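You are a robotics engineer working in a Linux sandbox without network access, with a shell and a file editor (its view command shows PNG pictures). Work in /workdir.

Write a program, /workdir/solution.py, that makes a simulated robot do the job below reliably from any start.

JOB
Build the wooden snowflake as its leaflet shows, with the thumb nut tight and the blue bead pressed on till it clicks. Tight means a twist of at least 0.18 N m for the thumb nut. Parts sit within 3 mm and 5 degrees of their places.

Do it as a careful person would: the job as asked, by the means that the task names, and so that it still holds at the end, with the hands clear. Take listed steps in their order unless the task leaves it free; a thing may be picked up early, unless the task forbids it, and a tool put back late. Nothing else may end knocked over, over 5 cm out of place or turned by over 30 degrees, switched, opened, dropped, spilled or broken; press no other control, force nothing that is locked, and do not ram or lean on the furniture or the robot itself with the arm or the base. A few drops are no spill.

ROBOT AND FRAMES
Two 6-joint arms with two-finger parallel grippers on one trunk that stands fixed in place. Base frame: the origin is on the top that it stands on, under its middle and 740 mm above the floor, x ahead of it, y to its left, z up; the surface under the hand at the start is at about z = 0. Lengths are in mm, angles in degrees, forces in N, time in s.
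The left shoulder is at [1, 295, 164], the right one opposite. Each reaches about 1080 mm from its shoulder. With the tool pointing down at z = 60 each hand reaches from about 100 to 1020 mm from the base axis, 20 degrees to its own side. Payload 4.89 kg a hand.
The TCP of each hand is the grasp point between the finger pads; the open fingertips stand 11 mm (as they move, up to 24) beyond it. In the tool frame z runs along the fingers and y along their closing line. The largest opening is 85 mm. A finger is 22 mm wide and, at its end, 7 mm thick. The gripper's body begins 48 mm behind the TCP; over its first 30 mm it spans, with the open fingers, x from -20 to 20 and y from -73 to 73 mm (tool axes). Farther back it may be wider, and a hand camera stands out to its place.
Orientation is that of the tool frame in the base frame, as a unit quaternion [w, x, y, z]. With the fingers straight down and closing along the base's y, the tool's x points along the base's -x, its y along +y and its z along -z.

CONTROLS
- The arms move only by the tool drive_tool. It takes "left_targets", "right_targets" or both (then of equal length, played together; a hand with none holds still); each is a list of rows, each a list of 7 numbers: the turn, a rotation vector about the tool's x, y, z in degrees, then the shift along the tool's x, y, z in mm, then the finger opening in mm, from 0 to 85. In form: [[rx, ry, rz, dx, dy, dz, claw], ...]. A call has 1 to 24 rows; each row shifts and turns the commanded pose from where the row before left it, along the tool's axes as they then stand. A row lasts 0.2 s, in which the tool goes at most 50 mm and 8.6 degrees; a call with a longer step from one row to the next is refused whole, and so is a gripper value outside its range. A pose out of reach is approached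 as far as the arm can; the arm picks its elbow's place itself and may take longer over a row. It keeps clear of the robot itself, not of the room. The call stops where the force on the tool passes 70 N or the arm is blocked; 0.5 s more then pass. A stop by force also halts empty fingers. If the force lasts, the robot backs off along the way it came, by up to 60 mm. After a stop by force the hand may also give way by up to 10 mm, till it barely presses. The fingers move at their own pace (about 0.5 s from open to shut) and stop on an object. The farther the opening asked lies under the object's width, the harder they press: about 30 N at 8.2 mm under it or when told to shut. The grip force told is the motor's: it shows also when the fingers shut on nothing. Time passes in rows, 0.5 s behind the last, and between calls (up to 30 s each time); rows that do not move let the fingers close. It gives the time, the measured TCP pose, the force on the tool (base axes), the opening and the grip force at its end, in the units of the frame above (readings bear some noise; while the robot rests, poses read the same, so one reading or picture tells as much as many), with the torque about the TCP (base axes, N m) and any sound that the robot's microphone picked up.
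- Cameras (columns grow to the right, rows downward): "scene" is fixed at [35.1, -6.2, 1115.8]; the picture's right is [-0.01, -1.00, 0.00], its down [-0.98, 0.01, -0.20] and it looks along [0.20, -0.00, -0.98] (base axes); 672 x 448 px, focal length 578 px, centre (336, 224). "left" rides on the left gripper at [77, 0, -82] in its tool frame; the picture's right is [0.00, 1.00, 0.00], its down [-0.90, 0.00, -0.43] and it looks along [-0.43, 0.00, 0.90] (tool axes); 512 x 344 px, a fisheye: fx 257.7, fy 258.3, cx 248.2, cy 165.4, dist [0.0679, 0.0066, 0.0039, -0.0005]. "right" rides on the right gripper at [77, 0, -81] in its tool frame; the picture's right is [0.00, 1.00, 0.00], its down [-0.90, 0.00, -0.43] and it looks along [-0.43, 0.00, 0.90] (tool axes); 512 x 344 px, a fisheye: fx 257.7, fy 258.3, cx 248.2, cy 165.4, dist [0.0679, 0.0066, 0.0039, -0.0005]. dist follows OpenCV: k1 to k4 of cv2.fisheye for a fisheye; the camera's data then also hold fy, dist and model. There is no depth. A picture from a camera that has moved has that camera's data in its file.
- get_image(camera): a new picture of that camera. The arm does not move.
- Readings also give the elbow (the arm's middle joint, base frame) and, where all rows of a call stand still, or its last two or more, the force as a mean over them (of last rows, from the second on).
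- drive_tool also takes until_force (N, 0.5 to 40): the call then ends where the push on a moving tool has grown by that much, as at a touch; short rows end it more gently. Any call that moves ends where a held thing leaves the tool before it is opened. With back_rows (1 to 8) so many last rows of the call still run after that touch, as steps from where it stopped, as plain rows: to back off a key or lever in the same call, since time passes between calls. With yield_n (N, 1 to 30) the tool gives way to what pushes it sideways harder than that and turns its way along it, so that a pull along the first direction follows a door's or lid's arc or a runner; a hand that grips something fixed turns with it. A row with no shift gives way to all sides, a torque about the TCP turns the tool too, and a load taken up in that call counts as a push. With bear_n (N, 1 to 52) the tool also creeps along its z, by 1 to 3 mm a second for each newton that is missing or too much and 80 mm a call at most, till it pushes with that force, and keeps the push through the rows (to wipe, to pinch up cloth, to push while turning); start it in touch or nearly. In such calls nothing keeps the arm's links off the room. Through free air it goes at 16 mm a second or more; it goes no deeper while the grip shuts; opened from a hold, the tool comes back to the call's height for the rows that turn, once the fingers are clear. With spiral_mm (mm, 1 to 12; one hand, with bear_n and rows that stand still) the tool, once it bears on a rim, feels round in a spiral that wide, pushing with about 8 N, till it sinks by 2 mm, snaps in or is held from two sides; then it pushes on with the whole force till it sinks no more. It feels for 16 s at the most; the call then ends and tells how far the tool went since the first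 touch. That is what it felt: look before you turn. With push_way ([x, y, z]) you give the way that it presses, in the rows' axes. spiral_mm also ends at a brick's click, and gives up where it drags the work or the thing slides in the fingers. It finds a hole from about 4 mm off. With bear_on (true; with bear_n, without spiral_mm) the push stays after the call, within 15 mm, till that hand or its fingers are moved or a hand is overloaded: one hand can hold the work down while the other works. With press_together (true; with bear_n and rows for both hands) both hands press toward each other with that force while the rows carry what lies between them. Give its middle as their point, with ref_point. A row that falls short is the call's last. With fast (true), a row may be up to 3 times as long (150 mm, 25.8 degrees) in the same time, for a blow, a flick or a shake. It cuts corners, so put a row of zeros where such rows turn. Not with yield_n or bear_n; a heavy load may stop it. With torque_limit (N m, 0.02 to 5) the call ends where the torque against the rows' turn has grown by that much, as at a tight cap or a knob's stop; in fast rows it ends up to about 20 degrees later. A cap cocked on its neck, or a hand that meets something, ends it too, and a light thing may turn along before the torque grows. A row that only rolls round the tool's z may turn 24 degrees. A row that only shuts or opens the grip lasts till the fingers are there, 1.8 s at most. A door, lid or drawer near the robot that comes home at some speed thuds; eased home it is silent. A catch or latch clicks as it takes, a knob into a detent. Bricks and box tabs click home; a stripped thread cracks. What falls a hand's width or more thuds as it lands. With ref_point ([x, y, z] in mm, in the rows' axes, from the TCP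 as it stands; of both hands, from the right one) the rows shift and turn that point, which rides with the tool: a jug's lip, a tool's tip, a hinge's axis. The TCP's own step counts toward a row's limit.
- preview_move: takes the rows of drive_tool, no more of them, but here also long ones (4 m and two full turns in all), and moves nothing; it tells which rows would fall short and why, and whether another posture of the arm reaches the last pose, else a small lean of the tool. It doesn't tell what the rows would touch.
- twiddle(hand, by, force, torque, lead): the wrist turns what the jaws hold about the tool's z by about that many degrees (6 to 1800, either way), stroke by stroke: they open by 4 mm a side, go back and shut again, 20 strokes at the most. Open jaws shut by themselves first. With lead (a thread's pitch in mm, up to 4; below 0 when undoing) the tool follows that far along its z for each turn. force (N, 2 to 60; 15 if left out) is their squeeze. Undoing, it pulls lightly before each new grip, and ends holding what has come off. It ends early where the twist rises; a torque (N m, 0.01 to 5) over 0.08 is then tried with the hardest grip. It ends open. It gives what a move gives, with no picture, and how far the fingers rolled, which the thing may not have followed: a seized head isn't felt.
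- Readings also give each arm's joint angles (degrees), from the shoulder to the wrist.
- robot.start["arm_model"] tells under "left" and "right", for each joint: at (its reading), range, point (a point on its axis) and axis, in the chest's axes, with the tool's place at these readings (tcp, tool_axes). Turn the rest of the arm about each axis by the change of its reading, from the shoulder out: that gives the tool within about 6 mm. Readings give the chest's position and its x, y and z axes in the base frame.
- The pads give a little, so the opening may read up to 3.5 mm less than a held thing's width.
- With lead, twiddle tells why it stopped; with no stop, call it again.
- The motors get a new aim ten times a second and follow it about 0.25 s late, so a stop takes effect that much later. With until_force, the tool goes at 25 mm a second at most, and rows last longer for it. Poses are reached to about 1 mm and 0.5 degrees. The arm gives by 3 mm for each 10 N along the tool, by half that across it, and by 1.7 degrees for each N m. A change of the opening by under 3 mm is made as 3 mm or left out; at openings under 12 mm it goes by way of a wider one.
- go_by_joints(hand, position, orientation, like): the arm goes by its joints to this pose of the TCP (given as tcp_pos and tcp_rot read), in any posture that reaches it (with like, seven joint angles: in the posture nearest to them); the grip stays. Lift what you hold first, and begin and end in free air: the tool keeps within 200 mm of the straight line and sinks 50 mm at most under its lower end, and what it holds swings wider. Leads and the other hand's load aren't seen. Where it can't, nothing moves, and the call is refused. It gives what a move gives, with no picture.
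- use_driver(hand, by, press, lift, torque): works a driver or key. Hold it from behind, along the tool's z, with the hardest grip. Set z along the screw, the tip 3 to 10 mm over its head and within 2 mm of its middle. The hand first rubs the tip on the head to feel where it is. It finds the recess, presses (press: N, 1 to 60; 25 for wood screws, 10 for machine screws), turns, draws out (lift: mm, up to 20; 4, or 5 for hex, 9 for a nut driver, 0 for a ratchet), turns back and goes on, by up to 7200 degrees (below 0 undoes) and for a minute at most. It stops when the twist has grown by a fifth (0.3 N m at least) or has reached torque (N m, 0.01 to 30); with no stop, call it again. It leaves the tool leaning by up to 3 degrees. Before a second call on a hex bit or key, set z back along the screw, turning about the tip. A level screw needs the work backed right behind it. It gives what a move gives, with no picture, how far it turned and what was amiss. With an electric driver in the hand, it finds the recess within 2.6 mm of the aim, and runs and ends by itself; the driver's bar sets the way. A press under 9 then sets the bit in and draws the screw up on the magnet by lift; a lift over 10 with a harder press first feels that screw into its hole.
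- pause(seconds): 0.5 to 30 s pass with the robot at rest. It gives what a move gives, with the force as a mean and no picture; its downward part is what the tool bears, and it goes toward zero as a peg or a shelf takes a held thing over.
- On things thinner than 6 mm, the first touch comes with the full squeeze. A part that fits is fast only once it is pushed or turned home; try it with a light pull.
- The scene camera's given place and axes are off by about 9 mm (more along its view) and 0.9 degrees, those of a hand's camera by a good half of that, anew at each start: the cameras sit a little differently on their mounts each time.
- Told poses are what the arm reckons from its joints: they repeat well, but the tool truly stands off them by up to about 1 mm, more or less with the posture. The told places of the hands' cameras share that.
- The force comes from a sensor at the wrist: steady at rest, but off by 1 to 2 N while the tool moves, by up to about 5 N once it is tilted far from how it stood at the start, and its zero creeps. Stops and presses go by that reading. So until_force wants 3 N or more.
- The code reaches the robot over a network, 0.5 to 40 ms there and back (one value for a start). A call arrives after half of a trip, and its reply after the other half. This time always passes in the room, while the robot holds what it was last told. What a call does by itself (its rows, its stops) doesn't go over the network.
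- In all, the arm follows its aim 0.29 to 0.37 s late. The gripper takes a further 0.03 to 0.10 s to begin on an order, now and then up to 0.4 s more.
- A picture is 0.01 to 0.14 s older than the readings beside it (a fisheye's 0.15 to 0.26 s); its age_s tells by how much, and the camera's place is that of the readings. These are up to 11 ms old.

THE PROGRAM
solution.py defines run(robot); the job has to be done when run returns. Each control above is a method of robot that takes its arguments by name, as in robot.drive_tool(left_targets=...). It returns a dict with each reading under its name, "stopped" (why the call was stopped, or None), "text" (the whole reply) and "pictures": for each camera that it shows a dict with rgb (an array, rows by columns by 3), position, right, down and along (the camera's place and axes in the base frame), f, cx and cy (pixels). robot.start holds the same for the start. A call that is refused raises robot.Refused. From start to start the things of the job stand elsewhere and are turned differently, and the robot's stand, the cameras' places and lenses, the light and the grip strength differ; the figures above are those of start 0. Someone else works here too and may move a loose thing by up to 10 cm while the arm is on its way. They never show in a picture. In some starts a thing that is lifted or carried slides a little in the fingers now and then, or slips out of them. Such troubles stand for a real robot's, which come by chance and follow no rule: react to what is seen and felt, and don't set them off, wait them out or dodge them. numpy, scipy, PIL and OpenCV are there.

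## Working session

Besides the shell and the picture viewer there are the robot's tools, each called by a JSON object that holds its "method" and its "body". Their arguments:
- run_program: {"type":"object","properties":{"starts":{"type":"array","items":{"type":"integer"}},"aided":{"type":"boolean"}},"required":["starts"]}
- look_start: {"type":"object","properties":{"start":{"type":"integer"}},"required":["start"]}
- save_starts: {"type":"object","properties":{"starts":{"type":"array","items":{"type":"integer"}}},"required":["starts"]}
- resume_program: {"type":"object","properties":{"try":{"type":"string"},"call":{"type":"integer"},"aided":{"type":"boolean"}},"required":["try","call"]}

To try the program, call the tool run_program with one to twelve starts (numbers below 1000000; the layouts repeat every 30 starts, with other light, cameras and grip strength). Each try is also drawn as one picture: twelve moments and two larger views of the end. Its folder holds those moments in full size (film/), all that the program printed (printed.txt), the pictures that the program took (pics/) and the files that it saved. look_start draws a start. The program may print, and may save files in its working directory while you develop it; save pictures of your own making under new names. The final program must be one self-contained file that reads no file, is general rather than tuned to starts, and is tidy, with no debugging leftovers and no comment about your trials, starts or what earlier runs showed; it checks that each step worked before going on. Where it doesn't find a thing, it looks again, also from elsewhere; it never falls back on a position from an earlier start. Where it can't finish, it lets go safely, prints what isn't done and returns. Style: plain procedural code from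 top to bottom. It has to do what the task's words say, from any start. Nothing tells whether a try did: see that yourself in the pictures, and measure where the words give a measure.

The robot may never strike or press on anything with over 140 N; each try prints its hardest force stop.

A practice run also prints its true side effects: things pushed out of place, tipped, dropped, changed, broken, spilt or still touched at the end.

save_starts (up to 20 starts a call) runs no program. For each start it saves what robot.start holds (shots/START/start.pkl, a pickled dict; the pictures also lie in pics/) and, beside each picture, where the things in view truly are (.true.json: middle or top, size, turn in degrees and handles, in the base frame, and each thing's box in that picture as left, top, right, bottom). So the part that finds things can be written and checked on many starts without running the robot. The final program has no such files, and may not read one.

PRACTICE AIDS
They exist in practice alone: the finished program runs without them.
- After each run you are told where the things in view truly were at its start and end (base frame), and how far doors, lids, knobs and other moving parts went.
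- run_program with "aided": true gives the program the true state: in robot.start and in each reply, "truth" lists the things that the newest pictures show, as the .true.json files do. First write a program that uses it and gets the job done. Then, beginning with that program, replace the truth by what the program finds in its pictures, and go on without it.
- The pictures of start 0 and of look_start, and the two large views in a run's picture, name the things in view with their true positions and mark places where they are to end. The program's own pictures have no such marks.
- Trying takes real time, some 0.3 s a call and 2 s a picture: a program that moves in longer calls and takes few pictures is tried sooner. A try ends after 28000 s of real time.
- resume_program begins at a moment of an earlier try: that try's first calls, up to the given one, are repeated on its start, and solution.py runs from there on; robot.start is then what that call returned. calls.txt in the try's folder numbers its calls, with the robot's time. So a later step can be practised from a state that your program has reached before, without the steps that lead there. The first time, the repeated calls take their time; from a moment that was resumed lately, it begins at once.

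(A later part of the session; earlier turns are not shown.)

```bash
    close = clear & (distance < min(2 * view["position"][2], 520))
    state["wanted"][close] *= 0.35
    state["wanted"][close & ndimage.binary_erosion(mat)] = 0
    return seen


def viewing_pose(hand, target, axes, distance, aside=0.0):
    """The pose with these axes from which the camera has the target well in view."""
    sight = unit(np.array([-0.32, aside, 1.0]))
    return target - axes @ state["camera"][hand][0] - np.asarray(distance)[..., None] * (axes @ sight), axes


def next_viewpoint():
    """The hand and pose that show the most of what is still worth a look."""
    cells, wanted = MAP[::2, ::2].reshape(-1, 3), state["wanted"][::2, ::2].ravel().copy()
    spots = np.c_[cells[:, :2], np.zeros(len(cells))]
    fixed = np.vstack([MAST[:1], pedestal("left")[:1], pedestal("right")[:1]])[:, [0, 1, 3]]
    wanted *= gap(spots[:, None], np.vstack([footprints(), fixed])) > 8
    wanted *= np.where(room_gap(np.c_[cells, np.zeros(len(cells))]) > 0, 1, 0.15)
    wanted *= (cells[:, 0] < state["room"]["back"] + 20) & (cells[:, 1] > state["room"]["right"] - 20)
    known = np.vstack([footprints(), [[300, 0, 0]]])
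    wanted *= 0.01 + np.exp(-(gap(spots[:, None], known) / 220) ** 2)
    cells, wanted = cells[wanted > 0], wanted[wanted > 0]
    if not len(cells):
        state["wanted"][:] = 1
        return next_viewpoint()

    rng, options = state["random"], []
    for hand in HANDS:
        targets = cells[rng.choice(len(cells), 400, p=wanted / wanted.sum())]
        axes = tool_down(rng.uniform(0, 360, 400), rng.uniform(0, 30, 400), rng.uniform(0, 360, 400))
        positions, _ = viewing_pose(hand, targets, axes, rng.uniform(280, 400, 400))
        good = np.flatnonzero((clearance(hand, positions, axes) > 15) & (positions[:, 2] > 150))[:120]
        for i, cost in zip(good, effort(hand, positions[good], axes[good])):
            place = positions[i] + axes[i] @ state["camera"][hand][0]
            local = (cells - place) @ axes[i] @ state["camera"][hand][1]
            shown = (np.abs(local[:, 0]) < 1.05 * local[:, 2]) & (np.abs(local[:, 1] / local[:, 2] + 0.2) < 0.36)
            shown &= np.linalg.norm(local, axis=1) < min(1.8 * place[2], 480)
            options.append((wanted[shown].sum() / (350 + cost), hand, (positions[i], axes[i])))
    if not options:
        raise Setback("no place to look from")
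    return max(options, key=lambda option: option[0])[1:]


def search(*kinds):
    """Looks around till every loose part of these kinds is on the list."""
    for _ in range(16):
        missing = [kind for kind in kinds if len(things(kind)) < state["loose"][kind]]
        if not missing:
            return
        hand, pose = next_viewpoint()
        travel(hand, pose, 85)
        state["views"] = state["views"][-11:] + [look(hand)]
        observe(state["views"][-1])
    state["wanted"] += 0.5
    raise Setback("not found: " + ", ".join(missing))


def view_of(hand, target, distance, roll=None, aside=0.0):
    """A picture of the target from as upright a pose as can be had, near this roll of the wrist if given."""
    yaw, lean, way = (a.ravel() for a in np.meshgrid(np.arange(0, 360, 15.0), (0, 15, 30), np.arange(0, 360, 45.0)))
    positions, axes = viewing_pose(hand, target, tool_down(yaw, lean, way), distance, aside)
    cost = effort(hand, positions, axes) if roll is None else 3 * np.abs(wrist_roll(hand, positions, axes) - roll)
    cost = np.where(clearance(hand, positions, axes) > 8, cost + 10 * lean, np.inf)
    best = np.argmin(cost)
    if np.isinf(cost[best]):
        raise Setback(f"the {hand} hand cannot look there")
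    travel(hand, (positions[best], axes[best]), 85)
    return look(hand)


def calibrate(hand):
    """Finds how the hand's camera truly sits, from views of the hub from all sides."""
    search("hub")
    rolls = np.linspace(-140, 140, 5) * (-1 if wrist_roll(hand, *state["aim"][hand]) > 0 else 1)
    points, normals = CONTOUR["hub"]
    sightings = []
    for roll, distance, aside in zip(rolls, (240, 170, 240, 170, 190), (0.3, -0.3, -0.3, 0.3, 0)):
        view = view_of(hand, point(hub_pose(), 12), distance, roll, aside)
        hubs = detect(view, ["hub"], np.zeros((0, 3)))
        if hubs:
            things("hub")[0]["pose"] = hubs[0]["pose"]
            state["views"].append(view)
            full = fit_outline(view, "hub", hubs[0]["pose"], slack=8, reaches=(6, 5, 3, 2, 1.5))[0]
            sightings.append((view, *find_edges(view, "light", points, normals, full, 1.5), full[2]))
    if len(sightings) < 4:
        forget(things("hub")[0])
        raise Setback("the hub was not where it had been")

    def misfit(q):
        errors = [q[:6] / [8, 8, 8, 1, 1, 1], q[10:] / 0.02]
        for (view, edges, across, _, usable, yaw), stray in zip(sightings, q[10:].reshape(-1, 3)):
            aim(view, q[:6])
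            hub = posed(points, [q[6], q[7], yaw + wrap(q[8] - yaw, 45), FACE["hub"], 0, 0]) + stray
            errors.append((((edges - project(view, hub)) * across).sum(1) - q[9])[usable])
        return np.concatenate(errors)

    first = np.r_[state["mount"][hand], hub_pose(), 0.25, np.zeros(3 * len(sightings))]
    result = least_squares(misfit, least_squares(misfit, first).x, loss="soft_l1", f_scale=0.3)
    if np.percentile(np.abs(result.fun), 85) > 0.6:
        raise Setback("the views of the hub do not agree")
    state["mount"][hand] = result.x[:6]
    things("hub")[0]["pose"] = result.x[6:9]


def survey():
    """Reads the pictures so far anew, with the cameras calibrated."""
    state["mat"][:], state["wanted"][:], state["things"] = False, 1, []
    for view in state["first views"] + state["views"]:
        aim(view, state["mount"][view["hand"]])
        observe(view)
    choose_parking()


E
cat >> p5.py <<'E'
def best_grips(thing, hands, fitting):
    """The grips that can be had on this part, cheapest first: cost, hand, grip."""
    grips = grip_choices(thing["kind"], fitting)
    stacked = {key: np.array([grip[key] for grip in grips]) for key in ("position", "axes", "open")}
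    spin = turn(thing["pose"][2] * UP)
    positions, axes = point(thing["pose"]) + stacked["position"] @ spin.T, spin @ stacked["axes"]
    others, options = footprints(thing), []
    for hand, width in itertools.product(hands, set(stacked["open"])):
        chosen = np.flatnonzero(stacked["open"] == width)
        room = approach_room(hand, positions[chosen], axes[chosen], width, others)
        costs = effort(hand, positions[chosen], axes[chosen]) + 15 * np.maximum(8 - room, 0)
        options += [(cost + grips[i]["cost"] + state["random"].uniform(0, 60 * state["tries"]), hand, grips[i])
                    for i, free, cost in zip(chosen, room, costs) if free > 0]
    return sorted(options, key=lambda option: option[0])


def served(hand, hubs):
    """For the hub at each of these poses, which pockets the hand can fill."""
    answers = []
    for pocket in range(16):
        grip = grip_choices(pocket_kind(pocket), True)[0]
        seat, hover = (grip_pose(grip, pocket_pose(hubs, pocket, out)) for out in (0, HOVER))
        answers.append(np.minimum(clearance(hand, *seat, grip["open"]),
                                  clearance(hand, hover[0] + CARRY * UP, hover[1], grip["open"])) > 2)
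    return np.stack(answers, -1)


def choose_site():
    """Where to build: where the hub lies if there is room and both hands reach, else the handiest such place."""
    hub = things("hub")[0]
    places = grid(np.arange(200, 430, 25.0), np.arange(-250, 251, 25.0), 0).reshape(-1, 3) + hub["pose"][2] * UP
    places = np.vstack([hub["pose"], places])
    rim = point(places, 0)[:, None] + point(circle(FLAKE_RADIUS, 24), 6)
    rim = np.concatenate([rim, 0 * rim[..., :1]], -1)
    free = np.minimum(room_gap(rim).min(-1), gap(rim, np.vstack([MAST, pedestal("left"), pedestal("right")])))
    left, right = (served(hand, places) for hand in HANDS)
    crowd = sum(gap(np.c_[places[:, :2], np.full(len(places), FLAKE_RADIUS + 10)][:, None], footprint(t)) < 0
                for t in state["things"] if t is not hub)
    cost = (20 * np.maximum(12 - free, 0) + 100 * (~(left | right)).sum(1) + crowd + apart(places, hub["pose"]) / 200
            + np.maximum(14 - left.sum(1), 0) + np.maximum(14 - right.sum(1), 0))
    cost[0] -= 3
    return places[np.argmin(cost)]


def spare_places(thing, hands, site):
    """Free poses for a part, off the building site, where one of these hands can take it to fit it; best first."""
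    kind, rng = thing["kind"], state["random"]
    cells = MAP[state["mat"] & (MAP[..., 0] > 60) & (apart(MAP, site) < 560)]
    poses = cells[rng.integers(len(cells), size=4000)] + rng.uniform(0, 360, (4000, 1)) * UP
    flat = discs(kind, poses)
    bare = ndimage.distance_transform_edt(state["mat"]) * CELL
    bare = ndimage.map_coordinates(bare, [(flat[..., 0] - MAP_X[0]) / CELL, (flat[..., 1] - MAP_Y[0]) / CELL], order=1)
    free = np.minimum((bare - flat[..., 2]).min(-1) + 5, gap(flat, np.vstack([footprints(), [[*site[:2], FLAKE_RADIUS]]])))
    poses, free = poses[free > 20][:700], free[free > 20][:700]
    grip = grip_choices(kind, True)[0]
    room = np.max([clearance(hand, *grip_pose(grip, poses), 85.0) for hand in hands], 0)
    cost = apart(poses, thing["pose"]) + apart(poses, site) / 2 + 6 * np.maximum(45 - np.minimum(free, room), 0)
    cost += np.abs(wrap(poses[:, 2] - thing["pose"][2])) / 2
    return poses[room > 10][np.argsort(cost[room > 10])]


E
python - <<'E'
s=open('p5.py').read()
a=s.index('def grip_room'); b=s.index('def best_grips')
s=s[:a]+'''def approach_room(hand, position, axes, width, others):
    """The least room left while the open hand comes down to these poses among the discs of other parts."""
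    return np.minimum.reduce([clearance(hand, position, axes, width), clearance(hand, position + 40 * UP, axes, width),
                              gap(finger_discs(position, axes, width), others) - 1.5])


'''+s[b:]
s=s.replace("SQUEEZE = 9.0\n","SQUEEZE = 9.0\nHOVER = 30.0    # how far outside its pocket an arm is held to be measured\n")
open('p5.py','w').write(s)
E
cat > p6.py <<'E'
# ---------------------------------------------------------------- taking and putting down

def holding(hand, width):
    return abs(opening(hand) - width + 0.8) < 3.2 and reading(hand, "gripper_force") > 6


def held_pose():
    """The held part's pose and its height above the table, from the hand's readings."""
    held = state["held"]
    position, axes = measured(held["hand"])
    yaw = bearing((axes @ held["axes"].T)[:, 0])
    origin = position - turn(yaw * UP) @ held["position"]
    return np.array([*origin[:2], yaw]), origin[2]


def note_grip(pose, height):
    """Records how the hand stands to the held part, which is at this pose and height."""
    held, back = state["held"], turn(-pose[2] * UP)
    position, axes = measured(held["hand"])
    held["position"], held["axes"] = back @ (position - point(pose, height)), back @ axes


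def carrying_pose(pose, height):
    position, axes = grip_pose(state["held"], pose)
    return position + height * UP, axes


def take(hand, thing, grip):
    """Has a close look at the part, grips it and lifts it."""
    kind, target = thing["kind"], point(thing["pose"], FACE[thing["kind"]])
    position, axes = grip_pose(grip, thing["pose"])
    width = max(grip["open"], 65)
    stances = [viewing_pose(hand, target, axes, 180)[0], position + 60 * UP, position + 110 * UP]
    stances = [p for p in stances if p[2] > position[2] + 35 and clearance(hand, p, axes, width) > 0]
    if stances:
        travel(hand, (stances[0], axes), width)
    seen = observe(look(hand) if stances else view_of(hand, target, 220))
    seen = [t for t in seen if t["kind"] == kind and apart(t["pose"], thing["pose"]) < 12]
    if not seen:
        forget(thing)
        raise Setback(f"the {kind} part is not where it was")
    pose, period = seen[0]["pose"].copy(), SYMMETRY[kind]
    pose[2] = thing["pose"][2] + (wrap(pose[2] - thing["pose"][2], period) if period else 0)
    thing = min(things(kind), key=lambda t: apart(t["pose"], pose))
    position, axes = grip_pose(grip, pose)
    if approach_room(hand, position, axes, grip["open"], footprints(thing)) < -1:
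        raise Setback(f"no room for this grip on the {kind} part")

    above = position + CARRY * UP, axes
    if not stances:
        travel(hand, above, grip["open"])
    settle(hand, above, grip["open"])
    if not lower_to(hand, position[2], 9):
        raise Setback(f"the fingers met something beside the {kind} part")
    if abs(measured(hand)[0][2] - position[2]) > 0.7:
        shift(hand, (position[2] - measured(hand)[0][2]) * UP)
    set_fingers(hand, grip["width"] - SQUEEZE)
    if not holding(hand, grip["width"]):
        set_fingers(hand, grip["open"])
        raise Setback(f"the fingers missed the {kind} part")

    state["things"] = [t for t in state["things"] if t is not thing]
    state["held"] = {**grip, "hand": hand, "kind": kind}
    position, axes = measured(hand)
    closing = unit(point(axes[:, 1]))
    pose += closing * (closing @ (position + fingertip(grip["width"]) * axes[:, 2] - point(pose)))
    note_grip(pose, 0.0)
    if not shift(hand, CARRY * UP, step=15) or not holding(hand, grip["width"]):
        raise Setback(f"the {kind} part slipped out")


def let_go(width=None):
    """Opens the fingers and draws the hand up."""
    held, state["held"] = state["held"], None
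    set_fingers(held["hand"], width or held["open"])
    shift(held["hand"], 42 * UP)


def put_down(pose):
    held = state["held"]
    travel(held["hand"], carrying_pose(pose, CARRY))
    if not holding(held["hand"], held["width"]):
        raise Setback(f"the {held['kind']} part slipped out")
    lower_to(held["hand"], carrying_pose(pose, 0.3)[0][2], 8)
    state["things"].append({"kind": held["kind"], "pose": held_pose()[0], "distance": 400})
    let_go()


def first_fit(hand, grip, poses):
    """The first of these poses at which the hand can put a part down with this grip."""
    room = approach_room(hand, *grip_pose(grip, poses), grip["open"], footprints())
    return poses[np.argmax(room > 5)] if np.any(room > 5) else None


def move_aside(thing, hands, site):
    """Moves a part to a free place where one of these hands can take it well; tells whether there was a way."""
    places = spare_places(thing, hands, site)
    for _, hand, grip in best_grips(thing, HANDS, False)[:40]:
        if first_fit(hand, grip, places) is not None:
            take(hand, thing, grip)
            put_aside(hands, site)
            return True
    return False


def put_aside(hands, site):
    held = state["held"]
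    place = first_fit(held["hand"], held, spare_places({**held, "pose": held_pose()[0]}, hands, site))
    if place is None:
        raise Setback(f"no free place for the {held['kind']} part")
    put_down(place)


def recover():
    """After a setback: sets down what is still held, notes what was lost, and gets the hands into free air."""
    held = state["held"]
    for hand in HANDS:
        rise = 25 + CARRY - measured(hand)[0][2] + (0 if held and held["hand"] == hand else 15)
        if rise > 3:
            shift(hand, rise * UP, step=15)
    if held and holding(held["hand"], held["width"]):
        put_aside(HANDS, state["site"])
    elif held:
        forget({"pose": held_pose()[0]})
        let_go()


def attempt(step, *arguments):
    """Repeats a step till it reports that it is done, recovering from setbacks."""
    state["tries"], troubled = 0, False
    for _ in range(40):
        try:
            if troubled:
                recover()
            troubled = False
            if step(*arguments) is not False:
                return
        except Setback as setback:
            state["tries"], troubled = state["tries"] + 1, True
            print(f"{step.__name__}: {setback}")
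            if state["tries"] >= 12:
                break
    raise Setback(f"{step.__name__} does not succeed")


# ---------------------------------------------------------------- the building site

def clear_site():
    """Does one thing towards having the hub on the site with nothing else around; tells whether that is so now."""
    search("hub")
    hub = things("hub")[0]
    if state["filled"] or apart(hub["pose"], state["site"]) < 12:
        state["site"] = hub["pose"]
    site = state["site"]
    ground = np.array([[*site[:2], FLAKE_RADIUS + 8]])
    if len(state["filled"]) == 16:
        return True
    crowd = [t for t in state["things"] if t is not hub and gap(footprint(t), ground) < 0]
    if crowd:
        if not any(move_aside(thing, HANDS, site) for thing in crowd):
            raise Setback("the site cannot be cleared")
        return False
    if site is hub["pose"]:
        return True
    for _, hand, grip in best_grips(hub, HANDS, True):
        if clearance(hand, *grip_pose(grip, site), grip["open"]) > 5:
            take(hand, hub, grip)
            put_down(site)
            return False
    raise Setback("the hub cannot be moved")


def track_hub(view, hidden=None):
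    """Measures the hub anew by its rim and its empty pockets; hidden is an outline in the picture that covers it."""
    hub = things("hub")[0]
    points = CONTOUR["hub"][0]
    keep = np.ones(len(points), bool)
    for pocket in state["filled"]:
        local = points @ turn(22.5 * pocket * UP)
        keep &= (local[:, 0] < 0) | (np.abs(local[:, 1]) > (7.5 if pocket % 2 else 9.5))
    if hidden is not None:
        pixels = project(view, posed(points, [*hub["pose"], FACE["hub"], 0, 0]))
        keep &= np.array([cv2.pointPolygonTest(hidden, tuple(p), True) < -6 for p in pixels])
    full, visible, fitting = fit_outline(view, "hub", hub["pose"], keep=keep, reaches=(7, 5, 3, 2, 1.5))
    if visible * keep.sum() < 25 or fitting < 0.7:
        state["hub sure"] = False
        raise Setback("the hub is not where it was")
    hub["pose"] = full[:3]


# ---------------------------------------------------------------- the arms of the snowflake

TENON = {"long": -45.0, "short": -28.0}    # the tenon's middle along the arm
TOUCH = 10.0    # an arm held this high has its tenon on the hub's face


def measure_held(view):
    """Fits the held arm in the picture; returns its full pose, or None if it has shifted badly."""
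    held = state["held"]
    pose, height = held_pose()
    keep = CONTOUR[held["kind"]][0][:, 0] < held["position"][0] - 8
    full, visible, fitting = fit_outline(view, held["kind"], pose, height + 12, 1.5, keep, (8, 6, 4, 2.5, 1.5, 1.5))
    good = visible > 0.5 and fitting > 0.7 and abs(full[3] - 12 - height) < 2.5 and np.abs(full[4:]).max() < 3
    return full if good else None


def line_up(hand, pose):
    """Trims the hand's pose till the held arm's tenon stands over its place in this pose."""
    along, across = heading(pose[2]), heading(pose[2] + 90)
    tenon = TENON[state["held"]["kind"]]
    lever = state["held"]["position"][0] - tenon
    for _ in range(6):
        now = held_pose()[0]
        error = point(pose) + tenon * along - point(now) - tenon * heading(now[2])
        twist = wrap(pose[2] - now[2])
        position, axes = state["aim"][hand]
        if abs(error @ along) > 0.9 or abs(error @ across) > 0.65 or abs(twist) > 0.9:
            glide(hand, (position + point(pose) - point(now), turn(twist * UP) @ axes))
        elif abs(error @ across) > 0.22:
            glide(hand, (position, turn(-np.degrees(error @ across / lever) * UP) @ axes))
        else:
            return


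def seat_arm(hand, pocket):
    """Lowers the held arm into the pocket and lets go once the picture shows it lying level."""
    kind = pocket_kind(pocket)
    travel(hand, carrying_pose(pocket_pose(hub_pose(), pocket, HOVER), CARRY))
    view = look(hand)
    full = measure_held(view)
    if full is None:
        raise Setback("the arm has shifted in the fingers")
    note_grip(full[:3], held_pose()[1])
    shape = project(view, posed(point(OUTLINE[kind]), full))
    track_hub(view, shape.astype(np.float32))
    observe(view)
    place = pocket_pose(hub_pose(), pocket, 0.9)
    if gap(discs(kind, place), footprints(things("hub")[0])) < 3:
        raise Setback("something lies in the arm's place")

    glide(hand, carrying_pose(place, TOUCH + 3.5))
    line_up(hand, place)
    lower_to(hand, carrying_pose(place, 0.3)[0][2], 6)
    view = look(hand)
    pose, height = held_pose()
    points = CONTOUR[kind][0]
    keep = (points[:, 0] > 64 - SEAT[kind]) & (points[:, 0] < state["held"]["position"][0] - 8)
    full, visible, fitting = fit_outline(view, kind, pose, height + 12, keep=keep, reaches=(4, 2.5, 1.5))
    if height > 2.5 or fitting < 0.7 or apart(full, pose) > 1.2:
        raise Setback("the arm did not drop into its pocket")
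    state["filled"].add(pocket)
    state["loose"][kind] -= 1
    state["loose"]["hub"] = 0
    let_go(state["held"]["width"] + (12 if kind == "long" else 5))


def fit_arm(kind):
    """Does one thing towards fitting one more arm of this kind; tells whether it is fitted now."""
    if not clear_site():
        return False
    search(kind)
    hub = hub_pose()
    empty = [k for k in range(16) if pocket_kind(k) == kind and k not in state["filled"]]
    reach = {hand: served(hand, hub) for hand in HANDS}
    hands = [hand for hand in HANDS if reach[hand][empty].any()]
    options = []
    for thing in things(kind):
        for (cost, hand, grip), pocket in itertools.product(best_grips(thing, hands, True), empty):
            if reach[hand][pocket]:
                start, end = grip_pose(grip, thing["pose"]), grip_pose(grip, pocket_pose(hub, pocket))
                cost += max(apart(start[0], end[0]) / 4, 1.2 * abs(wrist_roll(hand, *start) - wrist_roll(hand, *end)))
                options.append((cost - 150 * (not reach[other(hand)][pocket]), hand, thing, grip, pocket))
    if not options:
        if not hands or not any(move_aside(thing, hands, hub) for thing in things(kind)):
            raise Setback(f"no {kind} arm can be reached")
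        return False
    _, hand, thing, grip, pocket = min(options, key=lambda option: option[0])
    take(hand, thing, grip)
    seat_arm(hand, pocket)
    return True


E
cat > p8.py <<'E'
# ---------------------------------------------------------------- the job

def begin(robot):
    start = robot.start
    state.update({"robot": robot, "reply": start, "random": np.random.default_rng(0), "held": None, "tries": 0,
                  "things": [], "loose": dict(COUNT), "filled": set(), "views": [], "first views": [],
                  "mat": np.zeros(MAP.shape[:2], bool), "wanted": np.ones(MAP.shape[:2])})
    for name in ("aim", "width", "mount", "colour", "camera", "parking"):
        state[name] = {}
    for hand in HANDS:
        picture, (position, axes) = start["pictures"][hand], measured(hand)
        state["aim"][hand], state["width"][hand] = (position, axes), 85.0
        state["mount"][hand], state["colour"][hand] = np.zeros(6), mat_colour(picture["rgb"])
        view = make_view(picture, (position, axes), opening(hand), np.zeros(6), state["colour"][hand])
        state["camera"][hand] = (view["position"] - position) @ axes, axes.T @ view["axes"]
        state["first views"].append({**view, "hand": hand})
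    survey()


def run(robot):
    begin(robot)
    for hand in HANDS:
        attempt(calibrate, hand)
    survey()
    attempt(search, *COUNT)
    state["site"] = choose_site()
    for kind in ("long", "short"):
        for _ in range(8):
            attempt(fit_arm, kind)
E
cat > ../dev/dbg.py <<'E'


# ======================= development aids
import pickle, time as _time
np.set_printoptions(precision=2, suppress=True, linewidth=200)
_log = open('log.txt', 'w')
def log(*a):
    print(f"[{state['reply']['t']:.0f}]", *a, file=_log, flush=True)
_pics = [0]
def _wrap(name, show):
    f = globals()[name]
    def g(*a, **k):
        r = f(*a, **k); show(r, *a, **k); return r
    g.__name__ = name; globals()[name] = g
_mv = make_view
def make_view(picture, pose, width, mount, colour):
    v = _mv(picture, pose, width, mount, colour); _pics[0] += 1; v['n'] = _pics[0]
    p = {k: x for k, x in picture.items() if k != 'rgb'}
    pickle.dump(dict(p, jpg=cv2.imencode('.png', picture['rgb'][..., ::-1])[1], pose=pose, width=width, mount=mount, colour=colour,
                     things=state['things'], held=state['held'], filled=state['filled']), open(f'v{_pics[0]}.pkl', 'wb'))
    return v
_wrap('observe', lambda r, v: log('obs', v['n'], v['hand'], v['position'].round(), 'seen', ''.join(t['kind'][0] for t in r), 'list', ''.join(sorted(t['kind'][0] for t in state['things']))))
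_wrap('calibrate', lambda r, h: log('calib', h, state['mount'][h], hub_pose()))
_wrap('choose_site', lambda r: log('site', r, hub_pose(), state['room']))
_wrap('take', lambda r, h, t, g: log('took', h, t['kind'], t['pose'], 'cost', g['cost'], 'w', opening(h), reading(h, 'gripper_force'), state['held']['position']))
_wrap('put_down', lambda r, p: log('put', p))
_wrap('plan', lambda r, h, g, w: len(r) > 2 and log('plan', h, len(r), r[:, :3].round().tolist()))
_wrap('track_hub', lambda r, v, *a: log('hub', v['n'], hub_pose()))
_fo = fit_outline
def fit_outline(view, kind, pose, height=None, slack=1e-3, keep=None, reaches=(5, 3, 2, 1.5)):
    r = _fo(view, kind, pose, height, slack, keep, reaches)
    if keep is not None:
        d = (point(r[0]) - point(pose)) @ turn(pose[2] * UP)
        log('  fit', view['n'], kind, 'd', d[:2], round(r[0][2] - pose[2], 2), 'z', round(r[0][3] - (height or 12), 2), r[0][4:], 'vis', round(r[1], 2), 'fit', round(r[2], 2), keep.sum())
    return r
_lu = line_up
def line_up(hand, pose):
    t = state['reply']['t']; _lu(hand, pose); now = held_pose()[0]; te = TENON[state['held']['kind']]
    log('  lineup', round(state['reply']['t'] - t, 1), ((point(now) + te * heading(now[2]) - point(pose) - te * heading(pose[2])) @ turn(pose[2] * UP))[:2], round(wrap(now[2] - pose[2]), 2))
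_wrap('seat_arm', lambda r, h, k: log('SEATED', h, k))
_dr = drive
def drive(hand, poses, width=None, **o):
    r = _dr(hand, poses, width, **o)
    x = [l[:200] for l in state['reply']['text'].split('\n') if not l.startswith(('left_', 'right_', 'chest', 't:'))]
    if x or not r: log('  drive', hand, measured(hand)[0], reading(hand, 'ft_force'), x)
    return r
_print = print
def print(*a, **k):
    if 'file' not in k: log('!!', *a); _print(f"[{state['reply']['t']:.0f}]", *a)
    else: _print(*a, **k)
E
cat > ../mk.sh <<'E'
#!/bin/bash
cd /workdir; cat src/p[1-8].py "$@" > solution.py; python -m py_compile solution.py
E
chmod +x ../mk.sh; ../mk.sh dev/dbg.py
cat > ../dev/fake.py <<'E'
import sys,pickle,time,os
os.makedirs('/tmp/w',exist_ok=True); os.chdir('/tmp/w')
exec(open('/workdir/solution.py').read())
class R: pass
src=open('/workdir/dev/r2.py').read()
for i in map(int,sys.argv[1:]):
    r=R(); r.start=pickle.load(open(f'/workdir/shots/{i}/start.pkl','rb')); t=time.time(); begin(r)
    for h in HANDS:
        P=state['aim'][h]; c=as_config(h,P); Q=as_poses(h,c); assert np.abs(Q[1]-P[1]).max()<1e-6
        P=(P[0],tool_down(33,25,70)); Q=as_poses(h,as_config(h,P)); assert np.abs(Q[1]-P[1]).max()<1e-6
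        _print(h,plan(h,state['parking'][h],85).round().tolist())
    t1=time.time(); h,p=next_viewpoint(); t2=time.time(); _print(i,h,p[0],len(plan(h,p,85)),t1-t,t2-t1,time.time()-t2)
    if things('hub'):
        t=time.time(); s=choose_site(); _print(s,time.time()-t)
        t=time.time(); g=best_grips(things('short')[0],HANDS,False); _print(len(g),time.time()-t)
        t=time.time(); g=spare_places(things('short')[0],HANDS,s); _print(len(g),g[0],time.time()-t)
E
cd ..; python dev/fake.py 0 2 13
```

```text
left [[560.0, 34.0, 340.0, -0.0, -0.0, 51.0], [424.0, 630.0, 420.0, 0.0, 0.0, -37.0]]
right [[334.0, -338.0, 258.0, 0.0, 0.0, -22.0], [513.0, -340.0, 420.0, 0.0, 0.0, -34.0]]
0 right [321.83 337.99 298.71] 2 2.508906602859497 0.06436014175415039 0.0051288604736328125
left [[473.0, -44.0, 244.0, 0.0, 0.0, 72.0], [424.0, 630.0, 420.0, 0.0, 0.0, -37.0]]
right [[374.0, -417.0, 319.0, 0.0, 0.0, -49.0], [474.0, -347.0, 420.0, 0.0, 0.0, -37.0]]
2 right [273.05  29.3  263.98] 3 2.653862714767456 0.050040483474731445 0.2684204578399658
[375.    50.    10.23] 0.3476853370666504
68 0.06128334999084473
289 [ 350.   -380.    319.73] 0.06308674812316895
left [[467.0, -88.0, 256.0, 0.0, 0.0, 79.0], [424.0, 630.0, 420.0, 0.0, 0.0, -37.0]]
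right [[154.0, -669.0, 262.0, 0.0, 0.0, -199.0], [424.0, -630.0, 420.0, 0.0, 0.0, -37.0]]
13 left [254.1   75.21 242.29] 2 2.3546040058135986 0.050359487533569336 0.004418134689331055
[ 375.   -150.     39.51] 0.377244234085083
201 0.06806087493896484
272 [ 480.   -370.    157.51] 0.07082223892211914
```

{"method": "run_program", "body": {"starts": [0,2]}}

```text
start 0: the program ran to its end; ended at 814 s after 566 calls; force stops 0; side effects: none; picture: runs/012_start0/film.png
truly, at the start (base frame, mm): snowflake hub middle [204.0, 95.0, 25.0], turned 72.0 degrees; long snowflake arm middle [285.0, 280.0, 6.0], turned 3.0 degrees; short snowflake arm middle [126.0, -282.0, 6.0], turned 117.0 degrees; long snowflake arm middle [378.0, 181.0, 6.0], turned 25.0 degrees; short snowflake arm middle [439.0, -131.0, 6.0], turned -92.0 degrees; long snowflake arm middle [306.0, 422.0, 6.0], turned -63.0 degrees; short snowflake arm middle [241.0, -280.0, 6.0], turned -22.0 degrees; long snowflake arm middle [157.0, 316.0, 6.0], turned 109.0 degrees; short snowflake arm middle [339.0, -398.0, 6.0], turned 145.0 degrees; long snowflake arm middle [429.0, 273.0, 6.0], turned -7.0 degrees; short snowflake arm middle [348.0, -84.0, 6.0], turned 153.0 degrees; long snowflake arm middle [432.0, 337.0, 6.0], turned 5.0 degrees; short snowflake arm middle [394.0, 92.0, 6.0], turned 179.0 degrees; long snowflake arm middle [521.0, 399.0, 6.0], turned 1.0 degrees; short snowflake arm middle [312.0, -183.0, 6.0], turned 80.0 degrees; long snowflake arm middle [514.0, 476.0, 6.0], turned 16.0 degrees
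truly, at the end (base frame, mm): snowflake hub middle [275.0, 76.0, 25.0], turned 72.0 degrees; long snowflake arm middle [319.0, -8.0, 6.0], turned -62.0 degrees; short snowflake arm middle [191.0, 69.0, 6.0], turned -175.0 degrees; long snowflake arm middle [246.0, -14.0, 6.0], turned -109.0 degrees; short snowflake arm middle [338.0, 22.0, 6.0], turned -40.0 degrees; long snowflake arm middle [184.0, 105.0, 6.0], turned 162.0 degrees; short snowflake arm middle [358.0, 82.0, 6.0], turned 5.0 degrees; long snowflake arm middle [232.0, 160.0, 6.0], turned 117.0 degrees; short snowflake arm middle [221.0, 13.0, 6.0], turned -130.0 degrees; long snowflake arm middle [365.0, 47.0, 6.0], turned -17.0 degrees; short snowflake arm middle [212.0, 129.0, 6.0], turned 139.0 degrees; long snowflake arm middle [359.0, 118.0, 6.0], turned 27.0 degrees; short snowflake arm middle [281.0, -6.0, 6.0], turned -85.0 degrees; long snowflake arm middle [191.0, 32.0, 6.0], turned -153.0 degrees; short snowflake arm middle [328.0, 139.0, 6.0], turned 50.0 degrees; long snowflake arm middle [304.0, 166.0, 6.0], turned 72.0 degrees
[258] fit_arm: the arm has shifted in the fingers
[596] fit_arm: the arm did not drop into its pocket
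[662] fit_arm: the short part slipped out
[734] fit_arm: not found: short
[784] fit_arm: the arm did not drop into its pocket

start 2: the program ran to its end; ended at 977 s after 694 calls; force stops 0; side effects: none; picture: runs/012_start2/film.png
truly, at the start (base frame, mm): snowflake hub middle [405.0, 18.0, 25.0], turned -79.0 degrees; long snowflake arm middle [204.0, 225.0, 6.0], turned 167.0 degrees; short snowflake arm middle [204.0, -125.0, 6.0], turned -17.0 degrees; long snowflake arm middle [204.0, 457.0, 6.0], turned -170.0 degrees; short snowflake arm middle [320.0, -476.0, 6.0], turned -47.0 degrees; long snowflake arm middle [200.0, 316.0, 6.0], turned 22.0 degrees; short snowflake arm middle [266.0, 52.0, 6.0], turned 136.0 degrees; long snowflake arm middle [444.0, 163.0, 6.0], turned 21.0 degrees; short snowflake arm middle [225.0, -361.0, 6.0], turned -62.0 degrees; long snowflake arm middle [164.0, 131.0, 6.0], turned -168.0 degrees; short snowflake arm middle [482.0, -384.0, 6.0], turned 158.0 degrees; long snowflake arm middle [491.0, 288.0, 6.0], turned -168.0 degrees; short snowflake arm middle [164.0, -209.0, 6.0], turned -156.0 degrees; long snowflake arm middle [501.0, 363.0, 6.0], turned 12.0 degrees; short snowflake arm middle [574.0, -332.0, 6.0], turned 171.0 degrees; long snowflake arm middle [525.0, 453.0, 6.0], turned 169.0 degrees
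truly, at the end (base frame, mm): snowflake hub middle [376.0, 51.0, 25.0], turned -79.0 degrees; long snowflake arm middle [394.0, -41.0, 6.0], turned -79.0 degrees; short snowflake arm middle [421.0, -17.0, 6.0], turned -57.0 degrees; long snowflake arm middle [323.0, -26.0, 6.0], turned -124.0 degrees; short snowflake arm middle [458.0, 34.0, 6.0], turned -11.0 degrees; long snowflake arm middle [455.0, -2.0, 6.0], turned -34.0 degrees; short snowflake arm middle [445.0, 96.0, 6.0], turned 34.0 degrees; long snowflake arm middle [469.0, 69.0, 6.0], turned 11.0 degrees; short snowflake arm middle [331.0, 119.0, 6.0], turned 124.0 degrees; long snowflake arm middle [283.0, 34.0, 6.0], turned -170.0 degrees; short snowflake arm middle [308.0, 6.0, 6.0], turned -146.0 degrees; long snowflake arm middle [358.0, 144.0, 6.0], turned 101.0 degrees; short snowflake arm middle [295.0, 68.0, 6.0], turned 168.0 degrees; long snowflake arm middle [298.0, 104.0, 6.0], turned 146.0 degrees; short snowflake arm middle [359.0, -30.0, 6.0], turned -102.0 degrees; long snowflake arm middle [429.0, 130.0, 6.0], turned 56.0 degrees
[241] fit_arm: the arm has shifted in the fingers
[503] fit_arm: the arm did not drop into its pocket
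[558] fit_arm: the arm did not drop into its pocket
[584] fit_arm: the arm did not drop into its pocket
[632] fit_arm: the arm did not drop into its pocket
[656] fit_arm: the arm did not drop into its pocket
[680] fit_arm: the arm did not drop into its pocket
[705] fit_arm: the arm did not drop into its pocket
[729] fit_arm: the arm did not drop into its pocket
[755] fit_arm: the arm did not drop into its pocket
[783] fit_arm: the arm did not drop into its pocket
[809] fit_arm: the arm did not drop into its pocket
```

```bash
cd /workdir; ls runs
```

```text
003_start2
004_start0
005_start0
006_start0
007_start0
008_start0
009_start0
010_start0
011_start0
012_start0
012_start2
```

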